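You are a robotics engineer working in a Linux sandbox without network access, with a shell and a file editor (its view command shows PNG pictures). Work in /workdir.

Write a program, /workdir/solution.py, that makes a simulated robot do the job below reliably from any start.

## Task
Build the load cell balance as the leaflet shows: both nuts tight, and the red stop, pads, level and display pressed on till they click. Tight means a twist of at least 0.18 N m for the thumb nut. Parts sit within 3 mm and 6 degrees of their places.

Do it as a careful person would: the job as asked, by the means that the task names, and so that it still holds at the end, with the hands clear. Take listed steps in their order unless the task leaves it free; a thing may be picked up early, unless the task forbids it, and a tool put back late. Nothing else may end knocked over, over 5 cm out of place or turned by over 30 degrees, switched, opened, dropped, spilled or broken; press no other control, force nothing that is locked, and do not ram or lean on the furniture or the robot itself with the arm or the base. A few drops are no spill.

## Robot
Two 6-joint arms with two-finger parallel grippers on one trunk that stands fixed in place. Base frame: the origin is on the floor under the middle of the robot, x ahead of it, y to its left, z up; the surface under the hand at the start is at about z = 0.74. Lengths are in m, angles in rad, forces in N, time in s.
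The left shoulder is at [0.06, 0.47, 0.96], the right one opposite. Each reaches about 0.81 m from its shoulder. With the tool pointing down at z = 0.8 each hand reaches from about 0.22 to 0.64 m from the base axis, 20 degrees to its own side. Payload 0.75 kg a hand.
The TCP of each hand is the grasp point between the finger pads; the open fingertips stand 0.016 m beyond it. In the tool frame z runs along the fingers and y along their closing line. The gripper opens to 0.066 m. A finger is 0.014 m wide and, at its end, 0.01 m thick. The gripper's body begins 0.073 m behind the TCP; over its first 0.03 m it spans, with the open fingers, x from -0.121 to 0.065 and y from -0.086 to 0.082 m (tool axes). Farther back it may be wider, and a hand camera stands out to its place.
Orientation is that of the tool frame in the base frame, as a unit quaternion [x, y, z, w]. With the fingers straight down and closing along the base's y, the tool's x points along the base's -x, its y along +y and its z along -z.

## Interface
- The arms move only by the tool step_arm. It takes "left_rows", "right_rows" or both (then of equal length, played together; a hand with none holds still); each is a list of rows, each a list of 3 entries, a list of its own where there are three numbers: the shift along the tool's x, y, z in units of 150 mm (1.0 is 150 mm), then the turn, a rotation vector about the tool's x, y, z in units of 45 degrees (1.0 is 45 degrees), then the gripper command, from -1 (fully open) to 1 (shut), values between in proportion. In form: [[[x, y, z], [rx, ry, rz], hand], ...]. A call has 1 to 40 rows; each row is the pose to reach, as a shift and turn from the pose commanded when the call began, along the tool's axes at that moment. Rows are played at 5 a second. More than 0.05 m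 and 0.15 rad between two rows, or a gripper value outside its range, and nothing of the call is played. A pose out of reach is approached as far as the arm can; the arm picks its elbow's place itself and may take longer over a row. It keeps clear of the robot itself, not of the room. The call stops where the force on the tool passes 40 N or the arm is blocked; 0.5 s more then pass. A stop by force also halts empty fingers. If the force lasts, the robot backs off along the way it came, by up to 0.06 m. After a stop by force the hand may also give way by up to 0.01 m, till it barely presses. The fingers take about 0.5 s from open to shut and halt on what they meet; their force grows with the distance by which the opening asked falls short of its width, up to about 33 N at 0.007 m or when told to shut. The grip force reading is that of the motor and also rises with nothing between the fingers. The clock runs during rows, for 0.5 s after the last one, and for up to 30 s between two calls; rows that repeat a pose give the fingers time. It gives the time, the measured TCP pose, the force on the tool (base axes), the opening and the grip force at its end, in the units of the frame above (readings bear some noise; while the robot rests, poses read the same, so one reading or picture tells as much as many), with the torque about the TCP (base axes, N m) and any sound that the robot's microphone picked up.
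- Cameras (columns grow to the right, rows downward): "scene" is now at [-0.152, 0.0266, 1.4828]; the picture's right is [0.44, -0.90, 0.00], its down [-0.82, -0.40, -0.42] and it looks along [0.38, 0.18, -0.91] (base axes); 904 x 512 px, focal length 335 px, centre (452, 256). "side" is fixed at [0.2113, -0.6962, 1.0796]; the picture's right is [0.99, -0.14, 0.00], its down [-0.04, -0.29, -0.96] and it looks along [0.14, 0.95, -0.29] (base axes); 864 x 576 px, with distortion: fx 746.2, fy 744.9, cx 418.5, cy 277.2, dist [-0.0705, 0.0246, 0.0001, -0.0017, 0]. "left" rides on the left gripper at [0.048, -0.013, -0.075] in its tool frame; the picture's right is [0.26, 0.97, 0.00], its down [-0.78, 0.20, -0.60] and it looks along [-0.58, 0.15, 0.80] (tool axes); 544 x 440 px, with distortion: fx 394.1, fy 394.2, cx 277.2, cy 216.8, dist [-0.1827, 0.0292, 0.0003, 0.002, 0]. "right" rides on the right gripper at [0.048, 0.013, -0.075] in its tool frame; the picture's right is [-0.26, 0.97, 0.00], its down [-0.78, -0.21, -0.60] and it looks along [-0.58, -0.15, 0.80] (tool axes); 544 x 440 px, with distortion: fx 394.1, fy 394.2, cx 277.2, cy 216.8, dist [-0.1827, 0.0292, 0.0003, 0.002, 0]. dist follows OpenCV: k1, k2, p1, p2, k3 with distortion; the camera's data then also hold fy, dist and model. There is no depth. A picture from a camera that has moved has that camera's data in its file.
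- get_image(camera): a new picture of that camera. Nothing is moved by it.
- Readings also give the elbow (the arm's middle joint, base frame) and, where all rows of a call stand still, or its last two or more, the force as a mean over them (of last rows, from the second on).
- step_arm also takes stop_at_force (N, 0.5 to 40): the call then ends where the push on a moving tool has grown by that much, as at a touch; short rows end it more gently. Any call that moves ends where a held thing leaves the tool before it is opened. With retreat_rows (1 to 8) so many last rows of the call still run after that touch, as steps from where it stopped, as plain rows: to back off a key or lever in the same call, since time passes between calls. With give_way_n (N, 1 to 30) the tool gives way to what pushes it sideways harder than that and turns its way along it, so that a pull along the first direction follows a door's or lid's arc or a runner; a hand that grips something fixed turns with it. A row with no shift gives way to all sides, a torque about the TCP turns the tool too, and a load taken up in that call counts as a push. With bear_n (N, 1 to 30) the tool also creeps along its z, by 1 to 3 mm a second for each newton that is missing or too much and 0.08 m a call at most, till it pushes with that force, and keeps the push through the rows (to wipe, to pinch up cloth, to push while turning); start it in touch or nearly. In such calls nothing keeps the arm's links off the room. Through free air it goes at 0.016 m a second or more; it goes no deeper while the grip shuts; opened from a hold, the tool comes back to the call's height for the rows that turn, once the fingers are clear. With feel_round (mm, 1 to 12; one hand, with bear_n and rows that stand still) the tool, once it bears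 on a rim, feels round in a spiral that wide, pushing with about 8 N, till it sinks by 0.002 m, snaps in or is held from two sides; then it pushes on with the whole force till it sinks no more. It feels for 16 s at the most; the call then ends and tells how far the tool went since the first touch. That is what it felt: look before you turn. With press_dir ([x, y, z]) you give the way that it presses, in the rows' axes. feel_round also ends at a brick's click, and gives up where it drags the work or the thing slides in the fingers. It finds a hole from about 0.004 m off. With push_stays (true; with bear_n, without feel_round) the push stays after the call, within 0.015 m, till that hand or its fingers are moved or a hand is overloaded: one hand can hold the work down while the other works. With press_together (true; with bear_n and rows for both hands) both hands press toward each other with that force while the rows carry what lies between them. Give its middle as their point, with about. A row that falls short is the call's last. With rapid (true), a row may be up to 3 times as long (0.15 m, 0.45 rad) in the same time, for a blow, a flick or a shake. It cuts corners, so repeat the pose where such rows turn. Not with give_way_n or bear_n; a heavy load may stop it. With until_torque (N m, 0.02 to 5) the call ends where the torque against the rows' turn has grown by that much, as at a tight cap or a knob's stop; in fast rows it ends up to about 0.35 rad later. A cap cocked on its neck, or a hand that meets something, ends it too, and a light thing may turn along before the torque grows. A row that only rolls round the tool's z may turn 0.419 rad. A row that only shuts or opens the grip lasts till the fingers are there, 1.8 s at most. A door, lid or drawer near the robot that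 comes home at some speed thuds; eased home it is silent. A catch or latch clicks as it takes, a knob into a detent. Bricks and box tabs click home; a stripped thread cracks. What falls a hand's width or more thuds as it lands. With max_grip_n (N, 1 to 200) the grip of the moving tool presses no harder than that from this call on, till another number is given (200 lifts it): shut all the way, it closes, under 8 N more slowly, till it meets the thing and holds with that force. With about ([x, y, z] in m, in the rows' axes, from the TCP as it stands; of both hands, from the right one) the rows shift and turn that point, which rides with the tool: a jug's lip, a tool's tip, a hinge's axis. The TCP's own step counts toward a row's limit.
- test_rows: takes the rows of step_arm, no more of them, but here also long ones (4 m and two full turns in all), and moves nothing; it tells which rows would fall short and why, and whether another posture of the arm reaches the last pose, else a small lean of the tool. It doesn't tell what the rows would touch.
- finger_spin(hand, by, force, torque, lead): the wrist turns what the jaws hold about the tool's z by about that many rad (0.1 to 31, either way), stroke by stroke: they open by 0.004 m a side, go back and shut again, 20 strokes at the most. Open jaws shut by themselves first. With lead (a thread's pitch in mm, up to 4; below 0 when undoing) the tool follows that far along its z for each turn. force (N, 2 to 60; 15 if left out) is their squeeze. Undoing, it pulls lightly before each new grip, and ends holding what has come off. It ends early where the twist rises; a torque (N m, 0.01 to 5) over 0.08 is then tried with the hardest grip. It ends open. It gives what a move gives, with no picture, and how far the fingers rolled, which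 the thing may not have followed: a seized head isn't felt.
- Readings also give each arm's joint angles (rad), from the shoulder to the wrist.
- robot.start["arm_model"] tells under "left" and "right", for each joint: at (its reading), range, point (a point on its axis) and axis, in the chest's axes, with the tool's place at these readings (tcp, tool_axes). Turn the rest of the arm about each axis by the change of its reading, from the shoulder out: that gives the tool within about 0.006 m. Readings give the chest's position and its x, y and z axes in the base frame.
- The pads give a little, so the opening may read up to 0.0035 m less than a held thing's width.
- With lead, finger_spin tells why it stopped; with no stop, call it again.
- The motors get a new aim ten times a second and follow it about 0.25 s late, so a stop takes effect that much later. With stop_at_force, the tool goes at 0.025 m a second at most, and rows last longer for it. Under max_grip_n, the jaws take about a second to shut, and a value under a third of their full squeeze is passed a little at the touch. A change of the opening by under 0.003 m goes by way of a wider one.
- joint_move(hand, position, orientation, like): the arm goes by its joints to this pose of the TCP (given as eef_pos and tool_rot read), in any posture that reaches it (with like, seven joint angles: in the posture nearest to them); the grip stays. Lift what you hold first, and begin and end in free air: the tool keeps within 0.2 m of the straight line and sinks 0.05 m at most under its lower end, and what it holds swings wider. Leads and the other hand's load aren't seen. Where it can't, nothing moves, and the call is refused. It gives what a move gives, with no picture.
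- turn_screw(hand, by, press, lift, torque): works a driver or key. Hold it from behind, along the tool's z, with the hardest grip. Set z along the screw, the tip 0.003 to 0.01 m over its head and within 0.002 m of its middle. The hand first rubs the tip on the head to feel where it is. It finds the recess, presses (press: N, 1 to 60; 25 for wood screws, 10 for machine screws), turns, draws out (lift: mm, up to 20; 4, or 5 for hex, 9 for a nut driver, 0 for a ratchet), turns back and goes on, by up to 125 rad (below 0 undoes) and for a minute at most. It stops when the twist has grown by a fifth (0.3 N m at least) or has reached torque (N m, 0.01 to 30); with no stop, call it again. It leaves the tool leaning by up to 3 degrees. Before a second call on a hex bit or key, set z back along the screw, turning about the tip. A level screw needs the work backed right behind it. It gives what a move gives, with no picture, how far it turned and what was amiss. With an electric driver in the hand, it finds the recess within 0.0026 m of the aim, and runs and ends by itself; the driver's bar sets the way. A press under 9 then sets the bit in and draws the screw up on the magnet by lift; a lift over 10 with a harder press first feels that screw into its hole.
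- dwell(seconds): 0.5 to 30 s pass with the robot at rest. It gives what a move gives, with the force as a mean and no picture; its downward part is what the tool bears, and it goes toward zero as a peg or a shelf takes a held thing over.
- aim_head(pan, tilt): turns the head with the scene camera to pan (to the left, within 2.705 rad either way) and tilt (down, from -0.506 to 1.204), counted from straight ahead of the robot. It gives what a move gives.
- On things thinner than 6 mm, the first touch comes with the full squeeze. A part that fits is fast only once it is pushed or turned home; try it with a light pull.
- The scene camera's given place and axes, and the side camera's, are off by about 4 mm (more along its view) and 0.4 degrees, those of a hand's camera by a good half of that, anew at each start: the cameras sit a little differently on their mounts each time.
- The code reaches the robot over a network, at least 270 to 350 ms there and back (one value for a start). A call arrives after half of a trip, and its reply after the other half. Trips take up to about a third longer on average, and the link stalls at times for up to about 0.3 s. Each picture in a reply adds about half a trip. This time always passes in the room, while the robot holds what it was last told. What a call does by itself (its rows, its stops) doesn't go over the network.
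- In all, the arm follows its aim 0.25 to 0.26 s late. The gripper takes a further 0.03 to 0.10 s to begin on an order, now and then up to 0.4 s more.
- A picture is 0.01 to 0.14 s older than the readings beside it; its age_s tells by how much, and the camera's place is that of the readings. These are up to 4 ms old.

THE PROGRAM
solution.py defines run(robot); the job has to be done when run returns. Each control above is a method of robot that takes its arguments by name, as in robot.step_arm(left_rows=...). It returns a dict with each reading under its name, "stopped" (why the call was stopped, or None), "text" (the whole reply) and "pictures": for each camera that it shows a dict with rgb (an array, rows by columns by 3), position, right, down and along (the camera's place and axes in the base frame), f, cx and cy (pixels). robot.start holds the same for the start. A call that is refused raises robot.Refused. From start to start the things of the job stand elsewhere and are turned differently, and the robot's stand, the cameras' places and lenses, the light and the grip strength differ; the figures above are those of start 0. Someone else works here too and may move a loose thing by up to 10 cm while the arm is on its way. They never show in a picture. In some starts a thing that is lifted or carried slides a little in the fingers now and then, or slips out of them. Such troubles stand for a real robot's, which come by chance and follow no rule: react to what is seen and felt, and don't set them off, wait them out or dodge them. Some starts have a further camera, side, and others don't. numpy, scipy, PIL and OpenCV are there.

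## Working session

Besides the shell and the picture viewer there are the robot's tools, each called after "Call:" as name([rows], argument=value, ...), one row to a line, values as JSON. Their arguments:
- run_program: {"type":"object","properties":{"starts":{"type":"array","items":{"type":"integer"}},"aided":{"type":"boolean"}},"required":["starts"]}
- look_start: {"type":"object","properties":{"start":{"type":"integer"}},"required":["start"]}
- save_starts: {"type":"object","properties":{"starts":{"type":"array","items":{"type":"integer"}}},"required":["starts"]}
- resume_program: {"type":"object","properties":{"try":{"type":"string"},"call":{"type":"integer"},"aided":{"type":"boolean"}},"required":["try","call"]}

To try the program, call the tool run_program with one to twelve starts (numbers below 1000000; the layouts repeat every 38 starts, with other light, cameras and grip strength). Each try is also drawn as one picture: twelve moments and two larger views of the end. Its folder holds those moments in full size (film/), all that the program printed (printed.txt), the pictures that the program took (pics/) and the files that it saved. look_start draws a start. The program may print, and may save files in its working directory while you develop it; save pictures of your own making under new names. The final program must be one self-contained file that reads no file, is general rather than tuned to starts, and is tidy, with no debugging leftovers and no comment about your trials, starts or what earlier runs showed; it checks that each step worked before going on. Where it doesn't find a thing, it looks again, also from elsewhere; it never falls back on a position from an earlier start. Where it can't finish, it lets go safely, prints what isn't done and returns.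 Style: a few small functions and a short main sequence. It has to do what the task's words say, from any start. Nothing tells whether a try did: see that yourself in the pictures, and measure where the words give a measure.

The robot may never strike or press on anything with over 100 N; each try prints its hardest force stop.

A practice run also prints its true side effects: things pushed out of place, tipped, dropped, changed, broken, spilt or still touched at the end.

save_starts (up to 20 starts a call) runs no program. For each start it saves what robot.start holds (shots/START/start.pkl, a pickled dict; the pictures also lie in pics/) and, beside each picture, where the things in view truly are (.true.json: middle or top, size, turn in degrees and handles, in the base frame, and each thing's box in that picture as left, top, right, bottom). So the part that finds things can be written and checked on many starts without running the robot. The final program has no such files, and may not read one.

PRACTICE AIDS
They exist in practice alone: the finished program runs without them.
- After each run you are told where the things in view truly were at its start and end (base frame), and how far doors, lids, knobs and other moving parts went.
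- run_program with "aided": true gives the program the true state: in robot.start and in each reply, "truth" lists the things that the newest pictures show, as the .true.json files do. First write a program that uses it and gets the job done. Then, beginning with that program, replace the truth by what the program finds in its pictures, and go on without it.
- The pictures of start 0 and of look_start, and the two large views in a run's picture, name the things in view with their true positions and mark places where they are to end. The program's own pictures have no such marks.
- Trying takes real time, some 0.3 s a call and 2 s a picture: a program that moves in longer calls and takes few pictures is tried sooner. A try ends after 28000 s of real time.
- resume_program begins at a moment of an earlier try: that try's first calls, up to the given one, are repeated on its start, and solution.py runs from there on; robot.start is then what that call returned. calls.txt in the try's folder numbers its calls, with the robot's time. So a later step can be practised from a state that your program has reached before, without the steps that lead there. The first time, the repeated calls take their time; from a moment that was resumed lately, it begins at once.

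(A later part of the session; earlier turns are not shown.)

```bash
cd /workdir; cat src/a_geom.py src/b_vision.py src/c_parts.py
```

```text
"""Builds the load cell balance.  Lengths are in mm; a pose is a 4 x 4 matrix."""
import itertools
import re
from collections import Counter
from dataclasses import dataclass, replace
from functools import cached_property, lru_cache

import cv2
import numpy as np
from numpy.linalg import inv, norm
from scipy.spatial.transform import Rotation

TABLE = 740.0


class Trouble(Exception):
    """A step did not work."""


class Blocked(Trouble):
    """A move was stopped by what the hand met."""


# ---------------------------------------------------------------- poses

def frame(rotation, place):
    pose = np.eye(4)
    pose[:3, :3], pose[:3, 3] = rotation, place
    return pose


def at(x=0, y=0, z=0):
    return frame(np.eye(3), (x, y, z))


def nudge(shift_and_turn):
    v = np.asarray(shift_and_turn, float)
    return frame(cv2.Rodrigues(v[3:])[0], v[:3])


def twist(pose):
    return np.concatenate([pose[:3, 3], Rotation.from_matrix(pose[:3, :3]).as_rotvec()])


def rx(angle):
    return nudge([0, 0, 0, angle, 0, 0])


def ry(angle):
    return nudge([0, 0, 0, 0, angle, 0])


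def rz(angle):
    return nudge([0, 0, 0, 0, 0, angle])


def apply(pose, points):
    return np.asarray(points, float) @ pose[:3, :3].T + pose[:3, 3]


def yaw_of(pose):
    return np.arctan2(pose[1, 0], pose[0, 0])


def between(a, b, share):
    """The pose a share of the way along the straight line from a to b."""
    return a @ nudge(share * twist(inv(a) @ b))


# ---------------------------------------------------------------- fitting outlines to pictures

def sample(image, uv):
    uv = np.asarray(uv, np.float32)
    return cv2.remap(image, uv[..., 0], uv[..., 1], cv2.INTER_LINEAR)


class View:
    """A picture with its camera; `free` marks the pixels that nothing known stands before."""

    def __init__(self, picture):
        self.image = cv2.GaussianBlur(picture["rgb"].astype(np.float32), (0, 0), 0.7)
        self.focal = np.array([picture["f"], picture.get("fy", picture["f"])])
        self.centre = np.array([picture["cx"], picture["cy"]])
        self.dist = np.array(picture.get("dist", np.zeros(5)), float)
        axes = Rotation.from_matrix(np.c_[picture["right"], picture["down"], picture["along"]])
        self.pose = frame(axes.as_matrix(), 1000 * np.array(picture["position"]))
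        self.free = np.pad(np.ones(np.array(self.image.shape[:2]) - 6, np.float32), 3)

    def pixels(self, seen):
        """Where points given in the camera's frame show in the picture."""
        x, y = np.moveaxis(seen[..., :2] / np.maximum(seen[..., 2:], 1), -1, 0)
        k1, k2, p1, p2, k3 = self.dist
        r = np.minimum(x * x + y * y, 2)
        gain = 1 + r * (k1 + r * (k2 + r * k3))
        bent = [x * gain + 2 * p1 * x * y + p2 * (r + 2 * x * x), y * gain + 2 * p2 * x * y + p1 * (r + 2 * y * y)]
        return np.stack(bent, -1) * self.focal + self.centre

    def project(self, points):
        return self.pixels(apply(inv(self.pose), points))

    def hide(self, points, rim=3):
        """Marks what the convex body with these corners covers."""
        points = np.asarray(points)
        uv = self.project((points[:, None] + points[None]).reshape(-1, 3) / 2)
        hull = cv2.convexHull(np.clip(uv, -3000, 3000).round().astype(np.int32))
        cv2.fillConvexPoly(self.free, hull, 0)
        cv2.polylines(self.free, [hull], True, 0, 2 * rim + 1)

    def outline(self, shape, seen):
        """The shape's edge points, their pixels, outward normals and colours, and which show."""
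        edges = shape(inv(seen)[:3, 3])
        points = apply(seen, edges[:, :3])
        uv = self.pixels(points)
        along, out = (self.pixels(points + 0.1 * edges[:, k:k + 3] @ seen[:3, :3].T) - uv for k in (3, 6))
        normal = along[:, ::-1] * (1, -1) / (norm(along, axis=1)[:, None] + 1e-9)
        normal *= np.where((normal * out).sum(1) < 0, -1, 1)[:, None]
        shows = (points[:, 2] > 20) & (sample(self.free, uv[None])[0] > 0.5)
        return edges[:, :3], uv, normal, edges[:, 9:], shows

    def edge_offsets(self, uv, normal, colours, reach):
        """How far along each normal the nearest strong edge lies, and how much it counts."""
        steps = np.arange(-reach - 2, reach + 2.1, 0.5)
        line = uv[:, None] + steps[None, :, None] * normal[:, None]
        rgb = sample(self.image, line)
        value, light = (rgb * colours[:, None, :3]).sum(2), rgb.mean(2)
        drop = value[:, :-4] - value[:, 4:]
        drop = np.where(colours[:, 3:] > 0, abs(drop), drop)
        contrast = drop / ((light[:, :-4] + light[:, 4:]) / 2 + 25) * (sample(self.free, line)[:, 2:-2] > 0.5)
        before, here, after = drop[:, :-2], drop[:, 1:-1], drop[:, 2:]
        contrast = contrast[:, 1:-1] * ((here >= before) & (here > after))
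        best = (np.minimum(contrast, 0.5) * np.exp(-0.5 * (steps[3:-3] / reach) ** 2)).argmax(1)
        offset = steps[3:-3] + 0.25 * (before - after) / np.minimum(before - 2 * here + after, -1e-6)
        each = np.arange(len(uv)), best
        return np.clip(offset[each], -reach - 2, reach + 2), np.clip((contrast[each] - 0.05) / 0.1, 0, 1)

    def refine(self, shape, seen, prior, trust, reaches):
        """Draws the shape onto the picture's edges, held near the prior pose by `trust`."""
        for reach in reaches:
            points, uv, normal, colours, shows = self.outline(shape, seen)
            if shows.sum() < 8:
                return Fit(self.pose @ seen, 0, len(uv), np.zeros((6, 6)))
            points, uv, normal = points[shows], uv[shows], normal[shows]
            offset, strength = self.edge_offsets(uv, normal, colours[shows], reach)
            steps = np.diag([1e-2] * 3 + [1e-5] * 3)
            slopes = np.array([((self.pixels(apply(seen @ nudge(s), points)) - uv) * normal).sum(1) / s.sum()
                               for s in steps])
            for k in range(1, 6):
                miss = offset + ((uv - self.pixels(apply(seen, points))) * normal).sum(1)
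                width = max(0.6, reach * 0.6 ** k)
                weighted = slopes * strength / (1 + (miss / width) ** 2) ** 2 / max(width, 1) ** 2
                pull = weighted @ miss - trust @ twist(inv(prior) @ seen)
                seen = seen @ nudge(np.linalg.solve(weighted @ slopes.T + trust, pull))
        hits = ((abs(miss) < 1.2) & (strength > 0.2)).sum()
        return Fit(self.pose @ seen, hits, len(miss) - hits, weighted @ slopes.T)

    def shifts(self, shape, seen, span, count=3):
        """The shifts within `span` pixels that lay the shape's outline best on edges."""
        _, uv, normal, colours, _ = self.outline(shape, seen)
        soft, edge = cv2.GaussianBlur(np.log(self.image + 20), (0, 0), 2.5), 2 * span
        slope = np.dstack([cv2.Sobel(soft, -1, 1, 0), cv2.Sobel(soft, -1, 0, 1)]) / 8 * self.free[..., None]
        slope = np.pad(slope, ((edge, edge), (edge, edge), (0, 0)))
        near = ((uv > -span) & (uv < np.array(self.free.shape[::-1]) + span - 1)).all(1)
        score = np.zeros((2 * span // 3 + 1,) * 2, np.float32)
        for (u, v), n, c in zip(uv[near].round().astype(int) + span, normal[near], colours[near]):
            drop = slope[v:v + edge + 1:3, u:u + edge + 1:3] @ -np.outer(n, c[:3]).ravel()
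            score += np.clip(abs(drop) / 2 if c[3] else drop, -0.02, 0.07)
        peaks = np.argwhere(score == cv2.dilate(score, np.ones((5, 5))))
        return sorted(3.0 * peaks[:, ::-1] - span, key=lambda s: -score[tuple(((s[::-1] + span) / 3).astype(int))])[:count]

    def fit(self, shape, pose, spread, span=0, turns=(0,), axes=None):
        """Finds the shape near a pose, known to within `spread` along and about its own or other axes."""
        link = np.eye(4) if axes is None else inv(axes) @ pose
        change = np.array([twist(link @ nudge(step) @ inv(link)) * 1e4 for step in np.eye(6) / 1e4]) / spread
        prior, trust = inv(self.pose) @ pose, change @ change.T
        if not span:
            return self.refine(shape, prior, prior, trust, (6, 4, 3, 2))
        fits = []
        for seen in (prior @ rz(turn) for turn in turns):
            steps = np.diag([1] * 3 + [1e-3] * 3)
            slopes = np.array([(self.pixels((seen @ nudge(s))[:3, 3]) - self.pixels(seen[:3, 3])) / s.sum() for s in steps])
            gain = inv(trust) @ slopes @ inv(slopes.T @ inv(trust) @ slopes + np.eye(2))
            fits += [self.refine(shape, seen @ nudge(gain @ shift), prior, trust, (12, 8, 5, 3, 2))
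                     for shift in self.shifts(shape, seen, span)]
        return max(fits, key=quality)


@dataclass
class Fit:
    pose: np.ndarray
    hits: int               # the outline's visible points that lie on an edge
    misses: int             # and those that do not
    sharpness: np.ndarray   # inverse covariance of the pose, by the picture alone

    @property
    def share(self):
        return self.hits / (self.hits + self.misses)


def quality(fit):
    return fit.share * fit.hits


# ---------------------------------------------------------------- the shapes of things
# An edge point is a row: place, direction, outward direction, and the mix of R, G, B that is
# greater inside than outside, with a 1 after it where either side may be the greater.

BRIGHT, DARK, EITHER = (0.5, 0.2, 0.3, 0), (-0.33, -0.33, -0.33, 0), (0.33, 0.33, 0.33, 1)
RED, BLUE, WARM, LIME = (1, -1, 0, 0), (-0.5, -0.5, 1, 0), (1, -0.4, -0.6, 0), (0, 0.8, -1, 0)


def polygon(corners, step=2.0):
    """Points and outward normals along a polygon given anticlockwise."""
    corners, rows = np.array(corners, float), []
    for a, b in zip(corners, np.roll(corners, -1, 0)):
        length = norm(b - a)
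        x, y = (b - a) / length
        rows += [[*(a + s * np.array([x, y])), y, -x] for s in np.linspace(1.2, length - 1.2, max(2, int(length / step)))]
    return np.array(rows)


def rectangle(length, width, x=0, step=2.0):
    return polygon(np.array([(-1, -1), (1, -1), (1, 1), (-1, 1)]) * (length / 2, width / 2) + (x, 0), step)


def circle(radius, x=0, y=0, count=32):
    """A negative radius makes a hole."""
    angles = np.arange(count) * 2 * np.pi / count
    out = np.c_[np.cos(angles), np.sin(angles)]
    return np.c_[radius * out + (x, y), out]


def flat(line, z, colour):
    zero = np.zeros(len(line))
    return np.c_[line[:, :2], z + zero, -line[:, 3], line[:, 2], zero, line[:, 2:], zero, np.tile(colour, (len(line), 1))]


def prism(line, low, high, colour, eye):
    """The level edges of an upright body that bound it as seen from the eye."""
    facing = ((eye[:2] - line[:, :2]) * line[:, 2:]).sum(1) > 0
    top, foot = flat(line[facing != (eye[2] > high)], high, colour), flat(line[facing != (eye[2] < low)], low, colour)
    top[:, 8], foot[:, 8] = 1, -1
    return np.vstack([top, foot])


def cylinder(radius, low, high, colour, eye, x=0, y=0, count=32):
    towards = eye[:2] - (x, y)
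    angles = np.arctan2(*towards[::-1]) + np.array([-1, 1]) * np.arccos(min(1, radius / norm(towards)))
    flanks = [[x + radius * np.cos(a), y + radius * np.sin(a), z, 0, 0, 1, np.cos(a), np.sin(a), 0, *colour]
              for a in angles for z in np.arange(low + 1.5, high - 1, 3)]
    return np.vstack([prism(circle(radius, x, y, count), low, high, colour, eye), *flanks])


PLATE_TOP = 14.0
STUD, PEG, RING, BRACKETS = (22.1, 83.1), (22.1, -22.9), (-54.8, -94.9), (-53.8, 70.2)
BRACKET = np.array([(21.6, 12.1), (21.6, 35.6), (-21.6, 35.6), (-21.6, 12.1),
                    (-18.6, 12.1), (-18.6, 32.6), (18.6, 32.6), (18.6, 12.1)])
PLATE_RIM = flat(rectangle(169.5, 249.5, step=5), -1.2, BRIGHT)
BRACKET_RIMS = np.vstack([polygon(side * BRACKET + BRACKETS, 3) for side in (1, -1)])


def plate_shape(eye):
    """The base, from the middle of its top face."""
    return np.vstack([PLATE_RIM, prism(BRACKET_RIMS, 0, 4.1, DARK, eye),
                      prism(circle(14.5, *RING), 0, 4.6, DARK, eye), prism(circle(-11.4, *RING), 0, 4.6, DARK, eye)])


FINGERTIP = 16.0


def finger_shape(gap):
    """The edges that a hand's camera sees of its fingers, in the tool's frame."""
    lines = [((-1.6, -0.35, 15.9), (8.1, -0.35, 15.9), (0, -1, 0.3), 8),
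             ((-1.6, -0.35, 15.9), (-19.3, 4.5, -34.1), (0, -1, 0), 20),
             ((8.1, 2.3, 15.9), (14.3, 14.8, -14.1), (1, 0, 1), 16)]
    rows = np.array([[*point, *np.subtract(b, a) / norm(np.subtract(b, a)), *out]
                     for a, b, out, count in lines for point in np.linspace(a, b, count + 2)[1:-1]])
    rows[:, 1] += gap / 2
    rows = np.vstack([rows, rows * ((1, -1, 1) * 3)])
    return lambda eye: np.c_[rows, np.tile(DARK, (len(rows), 1))]


BLADE = np.array([(-1.6, -0.4, 15.9), (8.1, -0.4, 15.9), (8.1, 2.3, 15.9), (-23.2, 5.5, -45), (-23.2, 27, -45),
                  (20.7, 3, -45), (20.7, 27.6, -45)])
KNUCKLE = np.array([(x, y, z) for x, z in ((24.8, -38), (0, -45), (20, -62)) for y in (4.5, 30)])


def finger_bodies(gap):
    return [(body + (0, gap / 2, 0)) * (1, side, 1) for body in (BLADE, KNUCKLE) for side in (1, -1)]


def block(length, width, height, x=0, y=0):
    return np.array(list(itertools.product((x - length / 2, x + length / 2), (y - width / 2, y + width / 2), (0, height))))


def drum(radius, height, x=0, y=0):
    return np.array([(*point, z) for point in circle(radius * 1.04, x, y, 12)[:, :2] for z in (0, height)])


def holes(x, z, radii, colour):
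    """The stud's hole at x and the pins' holes beside it."""
    return np.vstack([flat(circle(radii[abs(k)], x + 15 * k, 0, 14), z, colour) for k in (-1, 0, 1)])


def grip(width, x=0, z=9, yaw=0):
    """Where the fingers pinch a part, and how wide it is there."""
    return rz(yaw) @ at(x, 0, z), width


@dataclass(eq=False)
class Kind:
    """A kind of part.  Its frame lies in the middle of its foot, with x along it."""
    name: str
    bodies: list        # convex bodies that hold it
    shape: object       # eye -> edge points
    grips: list
    paint: dict         # colours -> the share of its footprint that they cover from afar
    turns: int = 24     # how many ways round it fits
    guises: int = 1     # how many more ways round it looks alike from afar

    @property
    def corners(self):
        return np.vstack(self.bodies)

    @property
    def headings(self):
        return [rz(k * np.pi / 12) for k in range(0, 24 // self.turns, 2)]

    @cached_property
    def sole(self):
        """Points all over its underside."""
        feet = [body[body[:, 2] == 0] for body in self.bodies]
        return np.unique([(a + share * (b - a)).round() for foot in feet for a, b in itertools.combinations(foot, 2)
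                          for share in np.linspace(0, 1, int(norm(b - a) / 15) + 2)], axis=0)


QUARTERS = [rz(k * np.pi / 2) for k in range(4)]
CROSS = polygon([apply(turn, (x, y, 0))[:2] for turn in QUARTERS for x, y in ((55, -12), (55, 12), (12, 12))], 3)
CARRIER_PEGS = [turn @ at(46, 0, 9) for turn in QUARTERS]
SPACER_TOP = np.vstack([flat(rectangle(46, 26), 11.8, BLUE), holes(0, 11.6, (3.9, 2.9), (0, 0, -1, 0))])
NUT_RIM, NUT_BORE = circle(12.75, count=48), flat(circle(3.7, count=16), 13.7, (-1, 0.4, 0.6, 0))
CELL_TOP = np.vstack([flat(rectangle(152, 28, step=3), 22.6, EITHER), flat(rectangle(42, 21.5, step=3), 22.9, EITHER),
                      holes(-53, 22.7, (3.5, 2.5), DARK)])
CARRIER_TOP = np.vstack([holes(0, 8.7, (3.7, 2.7), DARK),
                         *[flat(circle(2.7, *peg[:2, 3], 12), 15.4, BRIGHT) for peg in CARRIER_PEGS]])
DISPLAY_TOP = np.vstack([flat(rectangle(40, 22, -8), 21.4, BRIGHT), flat(circle(5.5, 22, 0, 20), 22, RED)])
PAN_RIM, PAN_FLOOR = flat(circle(66, count=120), 26, EITHER), flat(circle(59.2, count=80), 8, BRIGHT)


def nut_shape(eye):
    return np.vstack([prism(NUT_RIM, 4.4, 14, WARM, eye), flat(NUT_RIM[NUT_RIM[:, 2:] @ eye[:2] > 13], 14, EITHER), NUT_BORE])


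def pan_shape(eye):
    return np.vstack([PAN_RIM, PAN_FLOOR[PAN_FLOOR[:, 6:8] @ eye[:2] < 56 + 0.3 * eye[2]]])


STOP = Kind("red stop", [drum(8, 12)], lambda eye: cylinder(7.85, 0.5, 10.5, RED, eye), [grip(16)], {"red": 1})
SPACER = Kind("spacer", [block(46, 26, 12)], lambda eye: SPACER_TOP, [grip(26), grip(46, yaw=np.pi / 2)], {"blue": 1}, 2)
CELL = Kind("load cell", [block(152, 28, 23), block(34, 6, 43, 53), drum(3, 51, 53)], lambda eye: CELL_TOP,
            [grip(28, x, 12, yaw) for x in (-10, 10) for yaw in (0, np.pi)], {"grey white": 1, "white": 0.15}, 1, 2)
NUT = Kind("thumb nut", [drum(13, 14)], nut_shape, [grip(26, z=10.5)], {"brass": 1})
CARRIER = Kind("carrier", [block(110, 24, 9), block(24, 110, 9), *[drum(3, 16, *peg[:2, 3]) for peg in CARRIER_PEGS]],
               lambda eye: np.vstack([prism(CROSS, 0.3, 8.7, DARK, eye), CARRIER_TOP]),
               [grip(24, -25, 8, yaw) for yaw in (0, np.pi / 2)], {"black": 1}, 2, 2)
PAD = Kind("pad", [drum(7, 19)], lambda eye: cylinder(6.85, 0.5, 18, WARM, eye), [grip(14, z=11)], {"orange": 1})
LEVEL = Kind("level", [drum(11, 16)], lambda eye: np.vstack([cylinder(11, 0.5, 15, EITHER, eye), flat(circle(9), 16, LIME)]),
             [grip(22, z=13)], {"white lime": 1, "lime": 0.15})
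DISPLAY = Kind("display", [block(64, 36, 22)], lambda eye: np.vstack([prism(rectangle(64, 36), 0.5, 20, DARK, eye), DISPLAY_TOP]),
               [grip(36, 0, 13, yaw) for yaw in (0, np.pi)], {"black grey white red lime": 1, "black": 0.3, "white lime": 0.1, "red": 0.01}, 1, 2)
PAN = Kind("pan", [drum(66, 26)], pan_shape, [(at(0, side * 62.5, 18) @ rx(-side * 0.25), 2) for side in (1, -1)],
           {"grey white": 1})
BASE = Kind("base", [block(170, 250, PLATE_TOP)], plate_shape, [], {"white": 1}, 1, 2)
PLATE_BODIES = [block(170, 250, 0), drum(3, 41, *STUD), block(4, 34, 19, *STUD), drum(3, 6, *PEG),
                drum(14.5, 5, *RING), block(43, 71, 4, *BRACKETS)]


@dataclass(eq=False)
class Thing:
    kind: Kind
    pose: np.ndarray

    @property
    def bodies(self):
        return [apply(self.pose, body) for body in self.kind.bodies]


@lru_cache
def hand_points(gap):
    """Points on the side of a gripper that faces its work."""
    fingers = [(x * (7.5 + 20 * back), side * (gap / 2 + y * (10 + 16 * back)), FINGERTIP - 61 * back)
               for back in np.linspace(0, 1, 6) for x in (-1, 0, 1) for y in (0, 0.5, 1) for side in (1, -1)]
    slabs = [(-30, 30, 87, -70), (40, 67, 25, -66), (-122, -40, 27, -85)]
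    return np.array(fingers + [(x, y, z) for x0, x1, wide, z in slabs for x in np.linspace(x0, x1, 7)
                               for y in np.linspace(-wide, wide, wide // 7 + 1)])
```

```bash
cd /workdir; cat src/d_arm.py src/e_plan.py src/f_move.py
```

```text
# ---------------------------------------------------------------- the arms

UPPER_ARM, FOREARM, HAND = 305.9, 300.1, 199.7
OPEN = 66.0
STRAIGHTEST = 0.2    # the least bend of the elbow
STIFFNESS = np.array([200, 250, 300, 100, 150, 10])   # N m for each rad that a joint trails its command
DOWN = ry(np.pi)
LAG = np.array([[-2.3, -10, -13, -2.5, -3.5, -2.5], [2.3, -6, -1, 1.2, 3.5, 3]]) / 1000   # command less angle, each way
LAG_SPREAD = np.array([2, 15, 6, 2, 4, 2]) / 1000
LAG_GAIN = np.array([0.12, 0.5, 0.3, 0.12, 0.3, 0.12])
WIGGLE = np.array([0, 0, 0, 0, 0, 0.008])   # keeps fine commands out of the controller's dead band
MOUNT_SPREAD = [2] * 3 + [0.003] * 3
ERROR_SPREAD = np.r_[0.04, 0.02, 0.02, 0.07, 0.07, 0.03, MOUNT_SPREAD, 12, 12, 6, 0.006, 0.006, 0.01]


def forward(q):
    """The tool's pose from the shoulder."""
    return (rz(q[0]) @ ry(q[1]) @ at(z=UPPER_ARM) @ ry(q[2]) @ at(z=FOREARM)
            @ rz(q[3]) @ ry(q[4]) @ rz(q[5]) @ at(z=HAND))


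def joints(pose, least=0.0):
    """The joint angles that put the tool at a pose from the shoulder, or as near as the elbow allows."""
    x, y, z = wrist = pose[:3, 3] - HAND * pose[:3, 2]
    elbow = np.arccos(np.clip((wrist @ wrist - UPPER_ARM ** 2 - FOREARM ** 2) / (2 * UPPER_ARM * FOREARM), -1, np.cos(least)))
    lift = np.arctan2(np.hypot(x, y), z) - np.arctan2(FOREARM * np.sin(elbow), UPPER_ARM + FOREARM * np.cos(elbow))
    swing = np.arctan2(y, x)
    r = (rz(swing) @ ry(lift + elbow)).T @ pose
    return np.array([swing, lift, elbow, np.arctan2(r[1, 2], r[0, 2]), np.arccos(np.clip(r[2, 2], -1, 1)),
                     np.arctan2(r[2, 1], -r[2, 0])])


class Arm:
    """One arm.  Its poses are the true ones: it corrects for its joints' offsets and friction."""

    def __init__(self, robot, side):
        self.robot, self.side, self.sign = robot, side, 1 if side == "left" else -1
        self.shoulder = at(*1000 * (np.array(robot.start["chest position"]) + robot.start["arm_model"][side]["point"][1]))
        self.error = np.zeros(18)   # of the joints, the camera's mount and the shoulder's pose
        self.doubt = np.diag(ERROR_SPREAD ** 2)
        self.lag, self.opening = LAG.copy(), OPEN
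        self.parked = self.calibrated = self.clicked = False
        self.read(robot.start)
        self.command = self.q
        self.mount = inv(self.shoulder @ forward(self.q)) @ View(robot.start["pictures"][side]).pose

    def read(self, reply):
        turn = Rotation.from_quat(reply[self.side + "_tool_rot"]).as_matrix()
        self.q = joints(inv(self.shoulder) @ frame(turn, 1000 * np.array(reply[self.side + "_eef_pos"])))
        self.gap, self.reply = 1000 * reply[self.side + "_finger_gap"], reply
        for sound in re.findall(r"snap|pop", "".join(re.findall(r"heard:.*", reply["text"]))):
            self.clicked = sound == "snap"

    def poses(self, error, q=None):
        """The tool's and the camera's pose, given these errors."""
        tool = self.shoulder @ nudge(error[12:]) @ forward((self.q if q is None else q) + error[:6])
        return tool, tool @ nudge(error[6:12]) @ self.mount

    @property
    def tool(self):
        return self.poses(self.error)[0]

    def solve(self, pose):
        return joints(inv(self.shoulder @ nudge(self.error[12:])) @ pose, STRAIGHTEST) - self.error[:6]

    def reaches(self, pose):
        return self.solve(pose)[2] + self.error[2] > STRAIGHTEST + 0.01

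    def strain(self, pose):
        """How awkward a pose is for the arm; infinite where it is out of reach."""
        q = self.solve(pose) + self.error[:6]
        if not (STRAIGHTEST + 0.13 < q[2] < 2.5 and abs(q[3]) < 1.3 and 0.3 < q[4] < 2.05 and abs(q[5]) < 2.85):
            return np.inf
        return 12 * max(0, 0.8 - q[2]) ** 2 + 0.05 * q[5] ** 2

    def call(self, control, **arguments):
        try:
            self.read(getattr(self.robot, control)(**arguments))
        except self.robot.Refused as refusal:
            raise Trouble("the robot refused a move: %s" % refusal)

    def rest(self):
        """Sets the command anew where the arm stands, after a call that left it unknown."""
        pose = self.shoulder @ forward(self.q)
        self.command = self.q
        self.call("joint_move", hand=self.side, position=list(pose[:3, 3] / 1000),
                  orientation=list(Rotation.from_matrix(pose[:3, :3]).as_quat()), like=self.reply[self.side + "_joint angles"])

    def play(self, commands, **options):
        """Sends joint commands as rows, with rows put between those that lie too far apart."""
        poses = [forward(self.command)]
        for a, b in zip([self.command, *commands], commands):
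            step = twist(inv(forward(a)) @ forward(b))
            count = int(max(norm(step[:3]) / 45, norm(step[3:]) / 0.135)) + 1
            poses += [forward(q) for q in np.linspace(a, b, count + 1)[1:]]
        for k in range(0, len(poses) - 1, 40):
            steps = [twist(inv(poses[k]) @ pose) for pose in poses[k + 1:k + 41]]
            rows = [[list(s[:3] / 150), list(s[3:] / (np.pi / 4)), 1 - 2 * self.opening / OPEN] for s in steps]
            self.call("step_arm", **{self.side + "_rows": rows}, **options)
            self.command = joints(poses[k + len(rows)])
            if stopped := self.reply["stopped"]:
                self.rest()
                raise (Trouble if "left the tool" in stopped else Blocked)("the arm was " + stopped.split(";")[0])

    def lags(self, q):
        """Command less angle for each way that the joints turn, with the arm's weight to be lifted."""
        lags = self.lag.copy()
        lags[0, 1] -= 0.025 * np.sin(q[1]) + 0.019 * np.sin(q[1] + q[2])
        return lags

    def follow(self, path, free=True, finely=False):
        """Goes through joint angles, each command leading by the lag for the way its joint turns."""
        commands, last = [], self.q
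        for goal in path:
            way, lags = (goal > last).astype(int), self.lags(goal)
            lead = np.where(goal == last, lags.mean(0), lags[way, range(6)])
            if not commands:
                count = abs(last + lead - self.command).max() / (0.008 if finely else 0.04)
                commands += list(np.linspace(self.command, last + lead, int(count + 0.8) + 1)[1:])
            commands.append(goal + lead)
            turning, last = goal != last, goal
        if finely:
            commands = [command + WIGGLE * (-1) ** k for k, command in enumerate(commands + commands[-1:] * 2)]
        self.play(commands + [last + lead])
        if free:
            lag = self.lag.copy()
            lag[way, range(6)] += turning * LAG_GAIN * np.clip(last - self.q, -0.015, 0.015)
            self.lag = np.clip(lag, LAG - LAG_SPREAD, LAG + LAG_SPREAD)
            self.command = self.command - (lag - self.lag).sum(0)   # more than friction: the command has drifted

    def line(self, start, goal, step, gently=True):
        """Joint angles along a straight line, `step` mm apart and, if gently, closer at its end."""
        way = twist(inv(start) @ goal)
        count = int(max(norm(way[:3]) / step, norm(way[3:]) / 0.12, gently)) + 1
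        shares = np.r_[np.arange(1, count), [count - 0.4, count - 0.1] * gently, count] / count
        return [self.solve(between(start, goal, share)) for share in shares]

    def move(self, goal, step=30, free=True):
        self.follow(self.line(self.tool, goal, step), free)

    def creep(self, goal, free=True):
        """A short and exact move, made with the elbow and the forearm still where the tilt allows."""
        def miss(q):
            return twist(inv(at(*goal[:3, 3])) @ self.poses(self.error, q)[0] @ inv(goal) @ at(*goal[:3, 3]))
        used = np.eye(6)[[0, 1, 4, 5]]
        slopes = np.array([miss(self.q + joint / 1e4) - miss(self.q) for joint in used]).T * 1e4
        turn = np.linalg.solve(slopes[[0, 1, 2, 5]], -miss(self.q)[[0, 1, 2, 5]]) @ used
        if norm(miss(self.q + turn)[3:]) > 0.022 or abs(turn).max() > 0.04:
            turn = self.solve(goal) - self.q
        self.follow([self.q + share * turn for share in np.linspace(0, 1, int(abs(turn).max() / 0.012) + 3)[1:]], free, True)

    def settle(self, goal, within):
        """Creeps again and again while the tool rests beside its goal, rising only if it must."""
        for _ in range(5):
            *beside, above = (self.tool - goal)[:3, 3]
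            if norm(beside) > within or abs(above) > max(2 * within, 1.8):
                self.creep(at(z=min(0, above - 0.3) if above > -1.5 else 1) @ goal)

    def press(self, force, share=1.0):
        """Bears down with a force and no push to the side; a share under 1 lifts against the shoulder's friction."""
        lags = self.lags(self.q)
        lead = lags.mean(0)
        lead[1] = np.interp(share, [0, 1], lags[:, 1])
        levers = np.array([(forward(self.q) - forward(self.q + turn))[2, 3] for turn in np.eye(6) / 1000])
        self.play(np.linspace(self.command, self.q + lead + force * levers / STIFFNESS, 4)[1:])

    def relax(self):
        self.press(0, 0.5)

    def roll(self, angle, step, **options):
        """Rolls the wrist to an angle; tells whether it got there without a stop."""
        turn = angle - self.command[5]
        turns = np.linspace(0, turn, int(abs(turn) / step) + 2)[1:]
        rows = [[[0, 0, 0], [0, 0, turn / (np.pi / 4)], 1 - 2 * self.opening / OPEN] for turn in turns]
        self.call("step_arm", **{self.side + "_rows": rows}, **options)
        self.command, stopped = np.r_[self.command[:5], angle], self.reply["stopped"]
        if stopped:
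            self.rest()
        return not stopped

    def grip(self, opening, **options):
        self.opening = min(opening, OPEN)
        self.play([self.command] * 2, **options)

    def look(self):
        """A picture from the hand, at the camera's true pose and with the fingers marked."""
        view = View(self.robot.get_image(camera=self.side)["pictures"][self.side])
        self.q = joints(inv(self.shoulder) @ view.pose @ inv(self.mount))
        view.pose = self.poses(self.error)[1]
        for body in finger_bodies(self.gap):
            view.hide(apply(self.tool, body))
        return view

    def learn(self, view, fit, truly, spread):
        """Corrects the arm's errors by a fit of something whose pose is known (None: its fingers)."""
        seen, error = inv(view.pose) @ fit.pose, self.error

        def miss(error):
            tool, camera = self.poses(error)
            return twist(inv(camera @ seen) @ (tool if truly is None else truly))
        noise = inv(fit.sharpness + 1e-4 * np.eye(6)) + np.diag(np.square(spread))
        for _ in range(3):
            slopes = np.array([(miss(error + step) - miss(error)) / step.sum() for step in np.diag(ERROR_SPREAD / 1000)]).T
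            surprise = miss(error) + slopes @ (self.error - error)
            weight = inv(slopes @ self.doubt @ slopes.T + noise)
            gain = self.doubt @ slopes.T @ weight
            error = self.error - gain @ surprise
        likely = fit.share > 0.6 and surprise @ weight @ surprise < 30 + fit.hits * (fit.share > 0.8)
        if likely:
            self.error, self.doubt = error, self.doubt - gain @ slopes @ self.doubt
            view.pose = self.poses(error)[1]
        return likely


# ---------------------------------------------------------------- planning

CELL_SIZE, MAP_CORNER, MAP_SHAPE = 3.0, np.array([150, -560]), (410, 240)
PINCH = np.array([1.5, 0, 10])   # the point between the pads that is set on a grip
LEANS = np.radians([0, 2.5, 5, 7.5, 10, 15, 20, 25, 30, 35, 40, -8, -16])
SKEWS = 0, -0.3, 0.3, -0.55, 0.55
RETAKE = 2.5                     # the cost of setting a part down and taking it anew


def cells(points):
    """Column and row on the map of the bench."""
    return np.clip(np.round((np.asarray(points)[..., :2] - MAP_CORNER) / CELL_SIZE).astype(np.int32), 0,
                   np.array(MAP_SHAPE[::-1]) - 1)


def widen(image, mm):
    return cv2.dilate(image, cv2.getStructuringElement(cv2.MORPH_ELLIPSE, (2 * round(mm / CELL_SIZE) + 1,) * 2))


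def overlap(heights, points):
    """How deep the points reach into what stands on the bench."""
    column, row = cells(points).T
    return (heights[row, column] - points[:, 2]).max()


@dataclass
class Grasp:
    arm: Arm
    hold: np.ndarray   # the tool's pose in the part's frame
    width: float
    lean: float
    skew: float = 0    # of the fingers to the part's sides, before they shut

    @property
    def opening(self):
        return min(OPEN, (self.width + 14 * abs(np.sin(self.skew))) / np.cos(self.skew) + 14)


def grasps(arms, kind):
    for arm, (place, width), lean in itertools.product(arms, kind.grips, LEANS):
        rise = 7.5 * abs(np.sin(lean)) + 6 * (np.cos(lean) - 1)
        pinch = PINCH * (kind is not NUT, 1, 1)
        yield Grasp(arm, place @ at(z=rise) @ ry(-lean) @ DOWN @ at(*-pinch), width, lean)


class Room:
    """The room that the bench leaves a hand that is to handle a thing, now or some steps ahead."""

    def __init__(self, bench, thing, ahead=0):
        self.known = np.full(MAP_SHAPE, TABLE, np.float32)
        for body in sorted(bench.bodies(thing, ahead), key=lambda body: body[:, 2].max()):
            cv2.fillConvexPoly(self.known, cv2.convexHull(cells(body)), body[:, 2].max())
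        self.close, self.clutter = widen(self.known, 4), widen(bench.clutter, 6)
        self.wide = np.maximum(widen(self.known, 12), self.clutter)

    def best(self, grasp, kind, pose, rise=20):
        """The cost of holding a part at a pose, and that pose turned the best way round."""
        points, best = hand_points(grasp.opening), (np.inf, None)
        margins = np.where(points[:, 2:] < -20, (0, 0, 6), 0)
        for turn in range(kind.turns):
            turned = pose @ rz(2 * np.pi * turn / kind.turns + grasp.skew)
            tool = turned @ grasp.hold
            cost = grasp.arm.strain(tool)
            if cost < best[0]:
                hand = apply(tool, points) - margins
                cost += grasp.arm.strain(at(z=rise) @ tool) + np.clip(overlap(self.wide, hand) / 15, 0, 4)
                if cost < best[0] and overlap(self.close, hand) < 0:
                    best = cost, turned
        return best

    def free_spots(self, kind, near):
        """Poses on the bench, well apart and nearest first, at which a part can be set down."""
        radius = norm(kind.corners[:, :2], axis=1).max()
        taken = widen(np.maximum(self.known, self.clutter), radius + 18) > TABLE + 1
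        points = np.argwhere(~taken)[:, ::-1] * CELL_SIZE + MAP_CORNER
        spots = []
        while len(points) and len(spots) < 8:
            spots.append(points[norm(points - near, axis=1).argmin()])
            points = points[norm(points - spots[-1], axis=1) > 60]
        return [at(*spot, TABLE) @ turn for spot in spots for turn in kind.headings]


class Plan:
    """How a part gets to its seat: in one go, or by way of a spot where it can be taken anew."""

    def __init__(self, bench, thing):
        self.bench, self.thing, self.kind = bench, thing, thing.kind
        ahead, self.step = next((k, step) for k, step in enumerate(bench.to_do) if step.kind is thing.kind)
        self.due, self.room, self.options = ahead == 0, Room(bench, thing, ahead), list(grasps(bench.arms, thing.kind))

    def holds(self, ahead):
        """The ways to take the part where it lies, cheapest first: cost, grasp and the part's pose as grasped."""
        room, holds = Room(self.bench, self.thing, ahead), []
        for grasp, skew in itertools.product(self.options, SKEWS if self.kind in (SPACER, CELL, DISPLAY) else (0,)):
            cost, pose = room.best(replace(grasp, skew=skew), self.kind, self.thing.pose)
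            holds.append((cost + 2.5 * grasp.lean ** 2 + 12 * abs(skew), replace(grasp, skew=skew), pose))
        return sorted(holds, key=lambda hold: hold[0])

    def hemmed_in(self):
        """Whether the next step would make the part much harder to take."""
        near = norm((self.thing.pose - self.bench.seat(self.bench.to_do[0]))[:2, 3]) < 220
        return near and self.holds(1)[0][0] > self.holds(0)[0][0] + RETAKE

    def put(self, grasp):
        cost, pose = self.room.best(grasp, self.kind, self.bench.seat(self.step), self.step.depth + 12)
        return cost + (100 if self.kind is NUT else 4) * grasp.lean ** 2 + 60 * max(0, grasp.lean - 0.42) ** 2, pose

    @cached_property
    def puts(self):
        return np.array([self.put(grasp)[0] for grasp in self.options])

    @cached_property
    def stages(self):
        """Spots for setting the part down, each with the cost of going on from there."""
        spots = self.room.free_spots(self.kind, self.bench.plate[:2, 3])
        if self.due:
            on_base = [self.bench.plate @ at(x, y) @ turn for x, y in ((-58, -30), (-70, -20), (-70, 0)) for turn in self.kind.headings]
            spots += [spot for spot in on_base if overlap(self.room.close, apply(spot, self.kind.sole)) < 1]
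        useful = [(put, grasp) for put, grasp in zip(self.puts, self.options) if put < self.puts.min() + RETAKE]
        stages = [(RETAKE + min(put + self.room.best(grasp, self.kind, spot)[0] for put, grasp in useful), spot)
                  for spot in spots if useful]
        return sorted(stages, key=lambda stage: stage[0])

    def onward(self, grasp, bound=np.inf):
        """The cost of going on with a grasp, the part's next pose, and whether that is its seat."""
        best = (*self.put(grasp), True) if self.due else (np.inf, None, False)
        if min(best[0], bound) > self.puts.min() + RETAKE:
            for rest, spot in self.stages:
                if rest < min(best[0], bound):
                    cost, pose = self.room.best(grasp, self.kind, spot)
                    best = min(best, (rest + cost, pose, False), key=lambda option: option[0])
        return best

    def take(self):
        """The cost of the best way to take the part, and its grasp."""
        best = np.inf, None
        for cost, grasp, pose in self.holds(0):
            if cost < best[0]:
                cost += self.onward(replace(grasp, skew=0), best[0] - cost)[0]
            if cost < best[0]:
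                best = cost, replace(grasp, hold=inv(self.thing.pose) @ pose @ grasp.hold)
        return best


def choose(bench, thorough):
    """The plan and grasp for the handiest part that is due, after any that this one would hem in."""
    options = []
    for plan in (Plan(bench, thing) for thing in bench.loose):
        urgent = thorough and plan.hemmed_in()
        if urgent or plan.due:
            cost, grasp = plan.take()
            options.append((cost + 50 * plan.due - 100 * urgent, plan, grasp))
    cost, plan, grasp = min(options, key=lambda option: option[0], default=(np.inf, None, None))
    if grasp is None:
        raise Trouble("no %s is to be seen within reach" % bench.to_do[0].kind.name)
    return plan, grasp

# ---------------------------------------------------------------- getting about

PLATE_SPREAD = [0.3] * 3 + [0.0015] * 3


def routes(arm, goal):
    """Straight ways from the tool to a goal, with the wrist rolling evenly, early or late."""
    start = arm.tool
    first, last = arm.solve(start), arm.solve(goal)
    count = int(max(norm((goal - start)[:3, 3]) / 28, abs(last - first).max() / 0.12)) + 2
    for pace in (lambda s: s), (lambda s: 1 - (1 - s) ** 3), (lambda s: s ** 3):
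        yield [frame(arm.poses(arm.error, first + np.r_[[s] * 5, pace(s)] * (last - first))[0][:3, :3],
                     (start + s * (goal - start))[:3, 3]) for s in np.linspace(0, 1, count)]


def travel(bench, arm, goal, floor=TABLE + 30):
    """Goes to a goal, lifting the hand and its load just clear of what lies between."""
    room, points = Room(bench, bench.held and bench.held[0]), hand_points(OPEN)
    if bench.held:
        thing, grasp = bench.held
        points = np.vstack([hand_points(grasp.width), apply(inv(grasp.hold), thing.kind.sole)])
    route = min(routes(arm, goal), key=lambda route: sum(max(0, overlap(room.wide, apply(pose, points)) - 30)
                                                         for pose in route) / len(route))
    heights = np.maximum(np.minimum(room.wide, np.maximum(widen(room.known, 12), TABLE + 60)) + 14, floor)
    needs = [max(0, overlap(heights, apply(pose, points))) for pose in route]
    route = [at(z=min(max(needs[:k + 2]), max(needs[max(0, k - 1):]))) @ pose for k, pose in enumerate(route)]
    arm.parked = False
    arm.follow([*arm.line(arm.tool, route[0], 25, gently=False), *map(arm.solve, route[1:-1]), *arm.line(route[-1], goal, 25)])


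def park(bench, arm):
    if not arm.parked:
        travel(bench, arm, at(*arm.shoulder[:3, 3] + (280, 0, 60)) @ DOWN, TABLE + 140)
        arm.parked = True


def call_up(bench, arm):
    """Makes room for one arm to work."""
    bench.arm = arm
    for other in bench.arms:
        if other is not arm:
            park(bench, other)


def view_from(bench, arm, target, back, side, height):
    """A picture with a target in its clear part, from a place on the way to the arm's shoulder."""
    way = target[:2] - arm.shoulder[:2, 3]
    ahead = at(*arm.shoulder[:2, 3], TABLE) @ rz(np.arctan2(way[1], way[0]))
    place = apply(ahead, (min(norm(way), 600) - back, side, height))
    x, y, z = target - place
    call_up(bench, arm)
    travel(bench, arm, at(*place) @ rz(np.arctan2(y, x)) @ ry(0.42 - np.arctan2(np.hypot(x, y) + 48, 75 - z)) @ DOWN,
           TABLE + min(height, 140) - 25)
    return arm.look()


def calibrate(bench, arm):
    """Learns an arm's errors from pictures of its own fingers and of the base."""
    plate, fingers, plates = bench.plate, 0, 0
    for place in (70, 0, 190), (60, 100, 130), (180, 0, 130), (60, -100, 130), (70, 0, 110):
        view = view_from(bench, arm, plate[:3, 3], *place)
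        fit = view.fit(plate_shape, plate, [25] * 3 + [0.1] * 3, 60, (0,) if plates else (-0.06, 0, 0.06))
        note("calib", view, BASE, fit, plate)
        plates += fit.hits > 80 and arm.learn(view, fit, plate, PLATE_SPREAD)
        if fingers < 2:
            view.free[3:-3, 3:-3] = 1
            fit = view.fit(finger_shape(arm.gap), view.pose @ inv(nudge(arm.error[6:12]) @ arm.mount), MOUNT_SPREAD, 24)
            fingers += fit.share > 0.8 and arm.learn(view, fit, None, PLATE_SPREAD)
    say("calibrated", arm.side, plates, fingers, arm.error[:6] * 1000, arm.error[6:9], arm.error[12:15])
    if plates < 3 or not fingers:
        raise Trouble("the %s hand cannot make out the base" % arm.side)
    arm.calibrated = True
```

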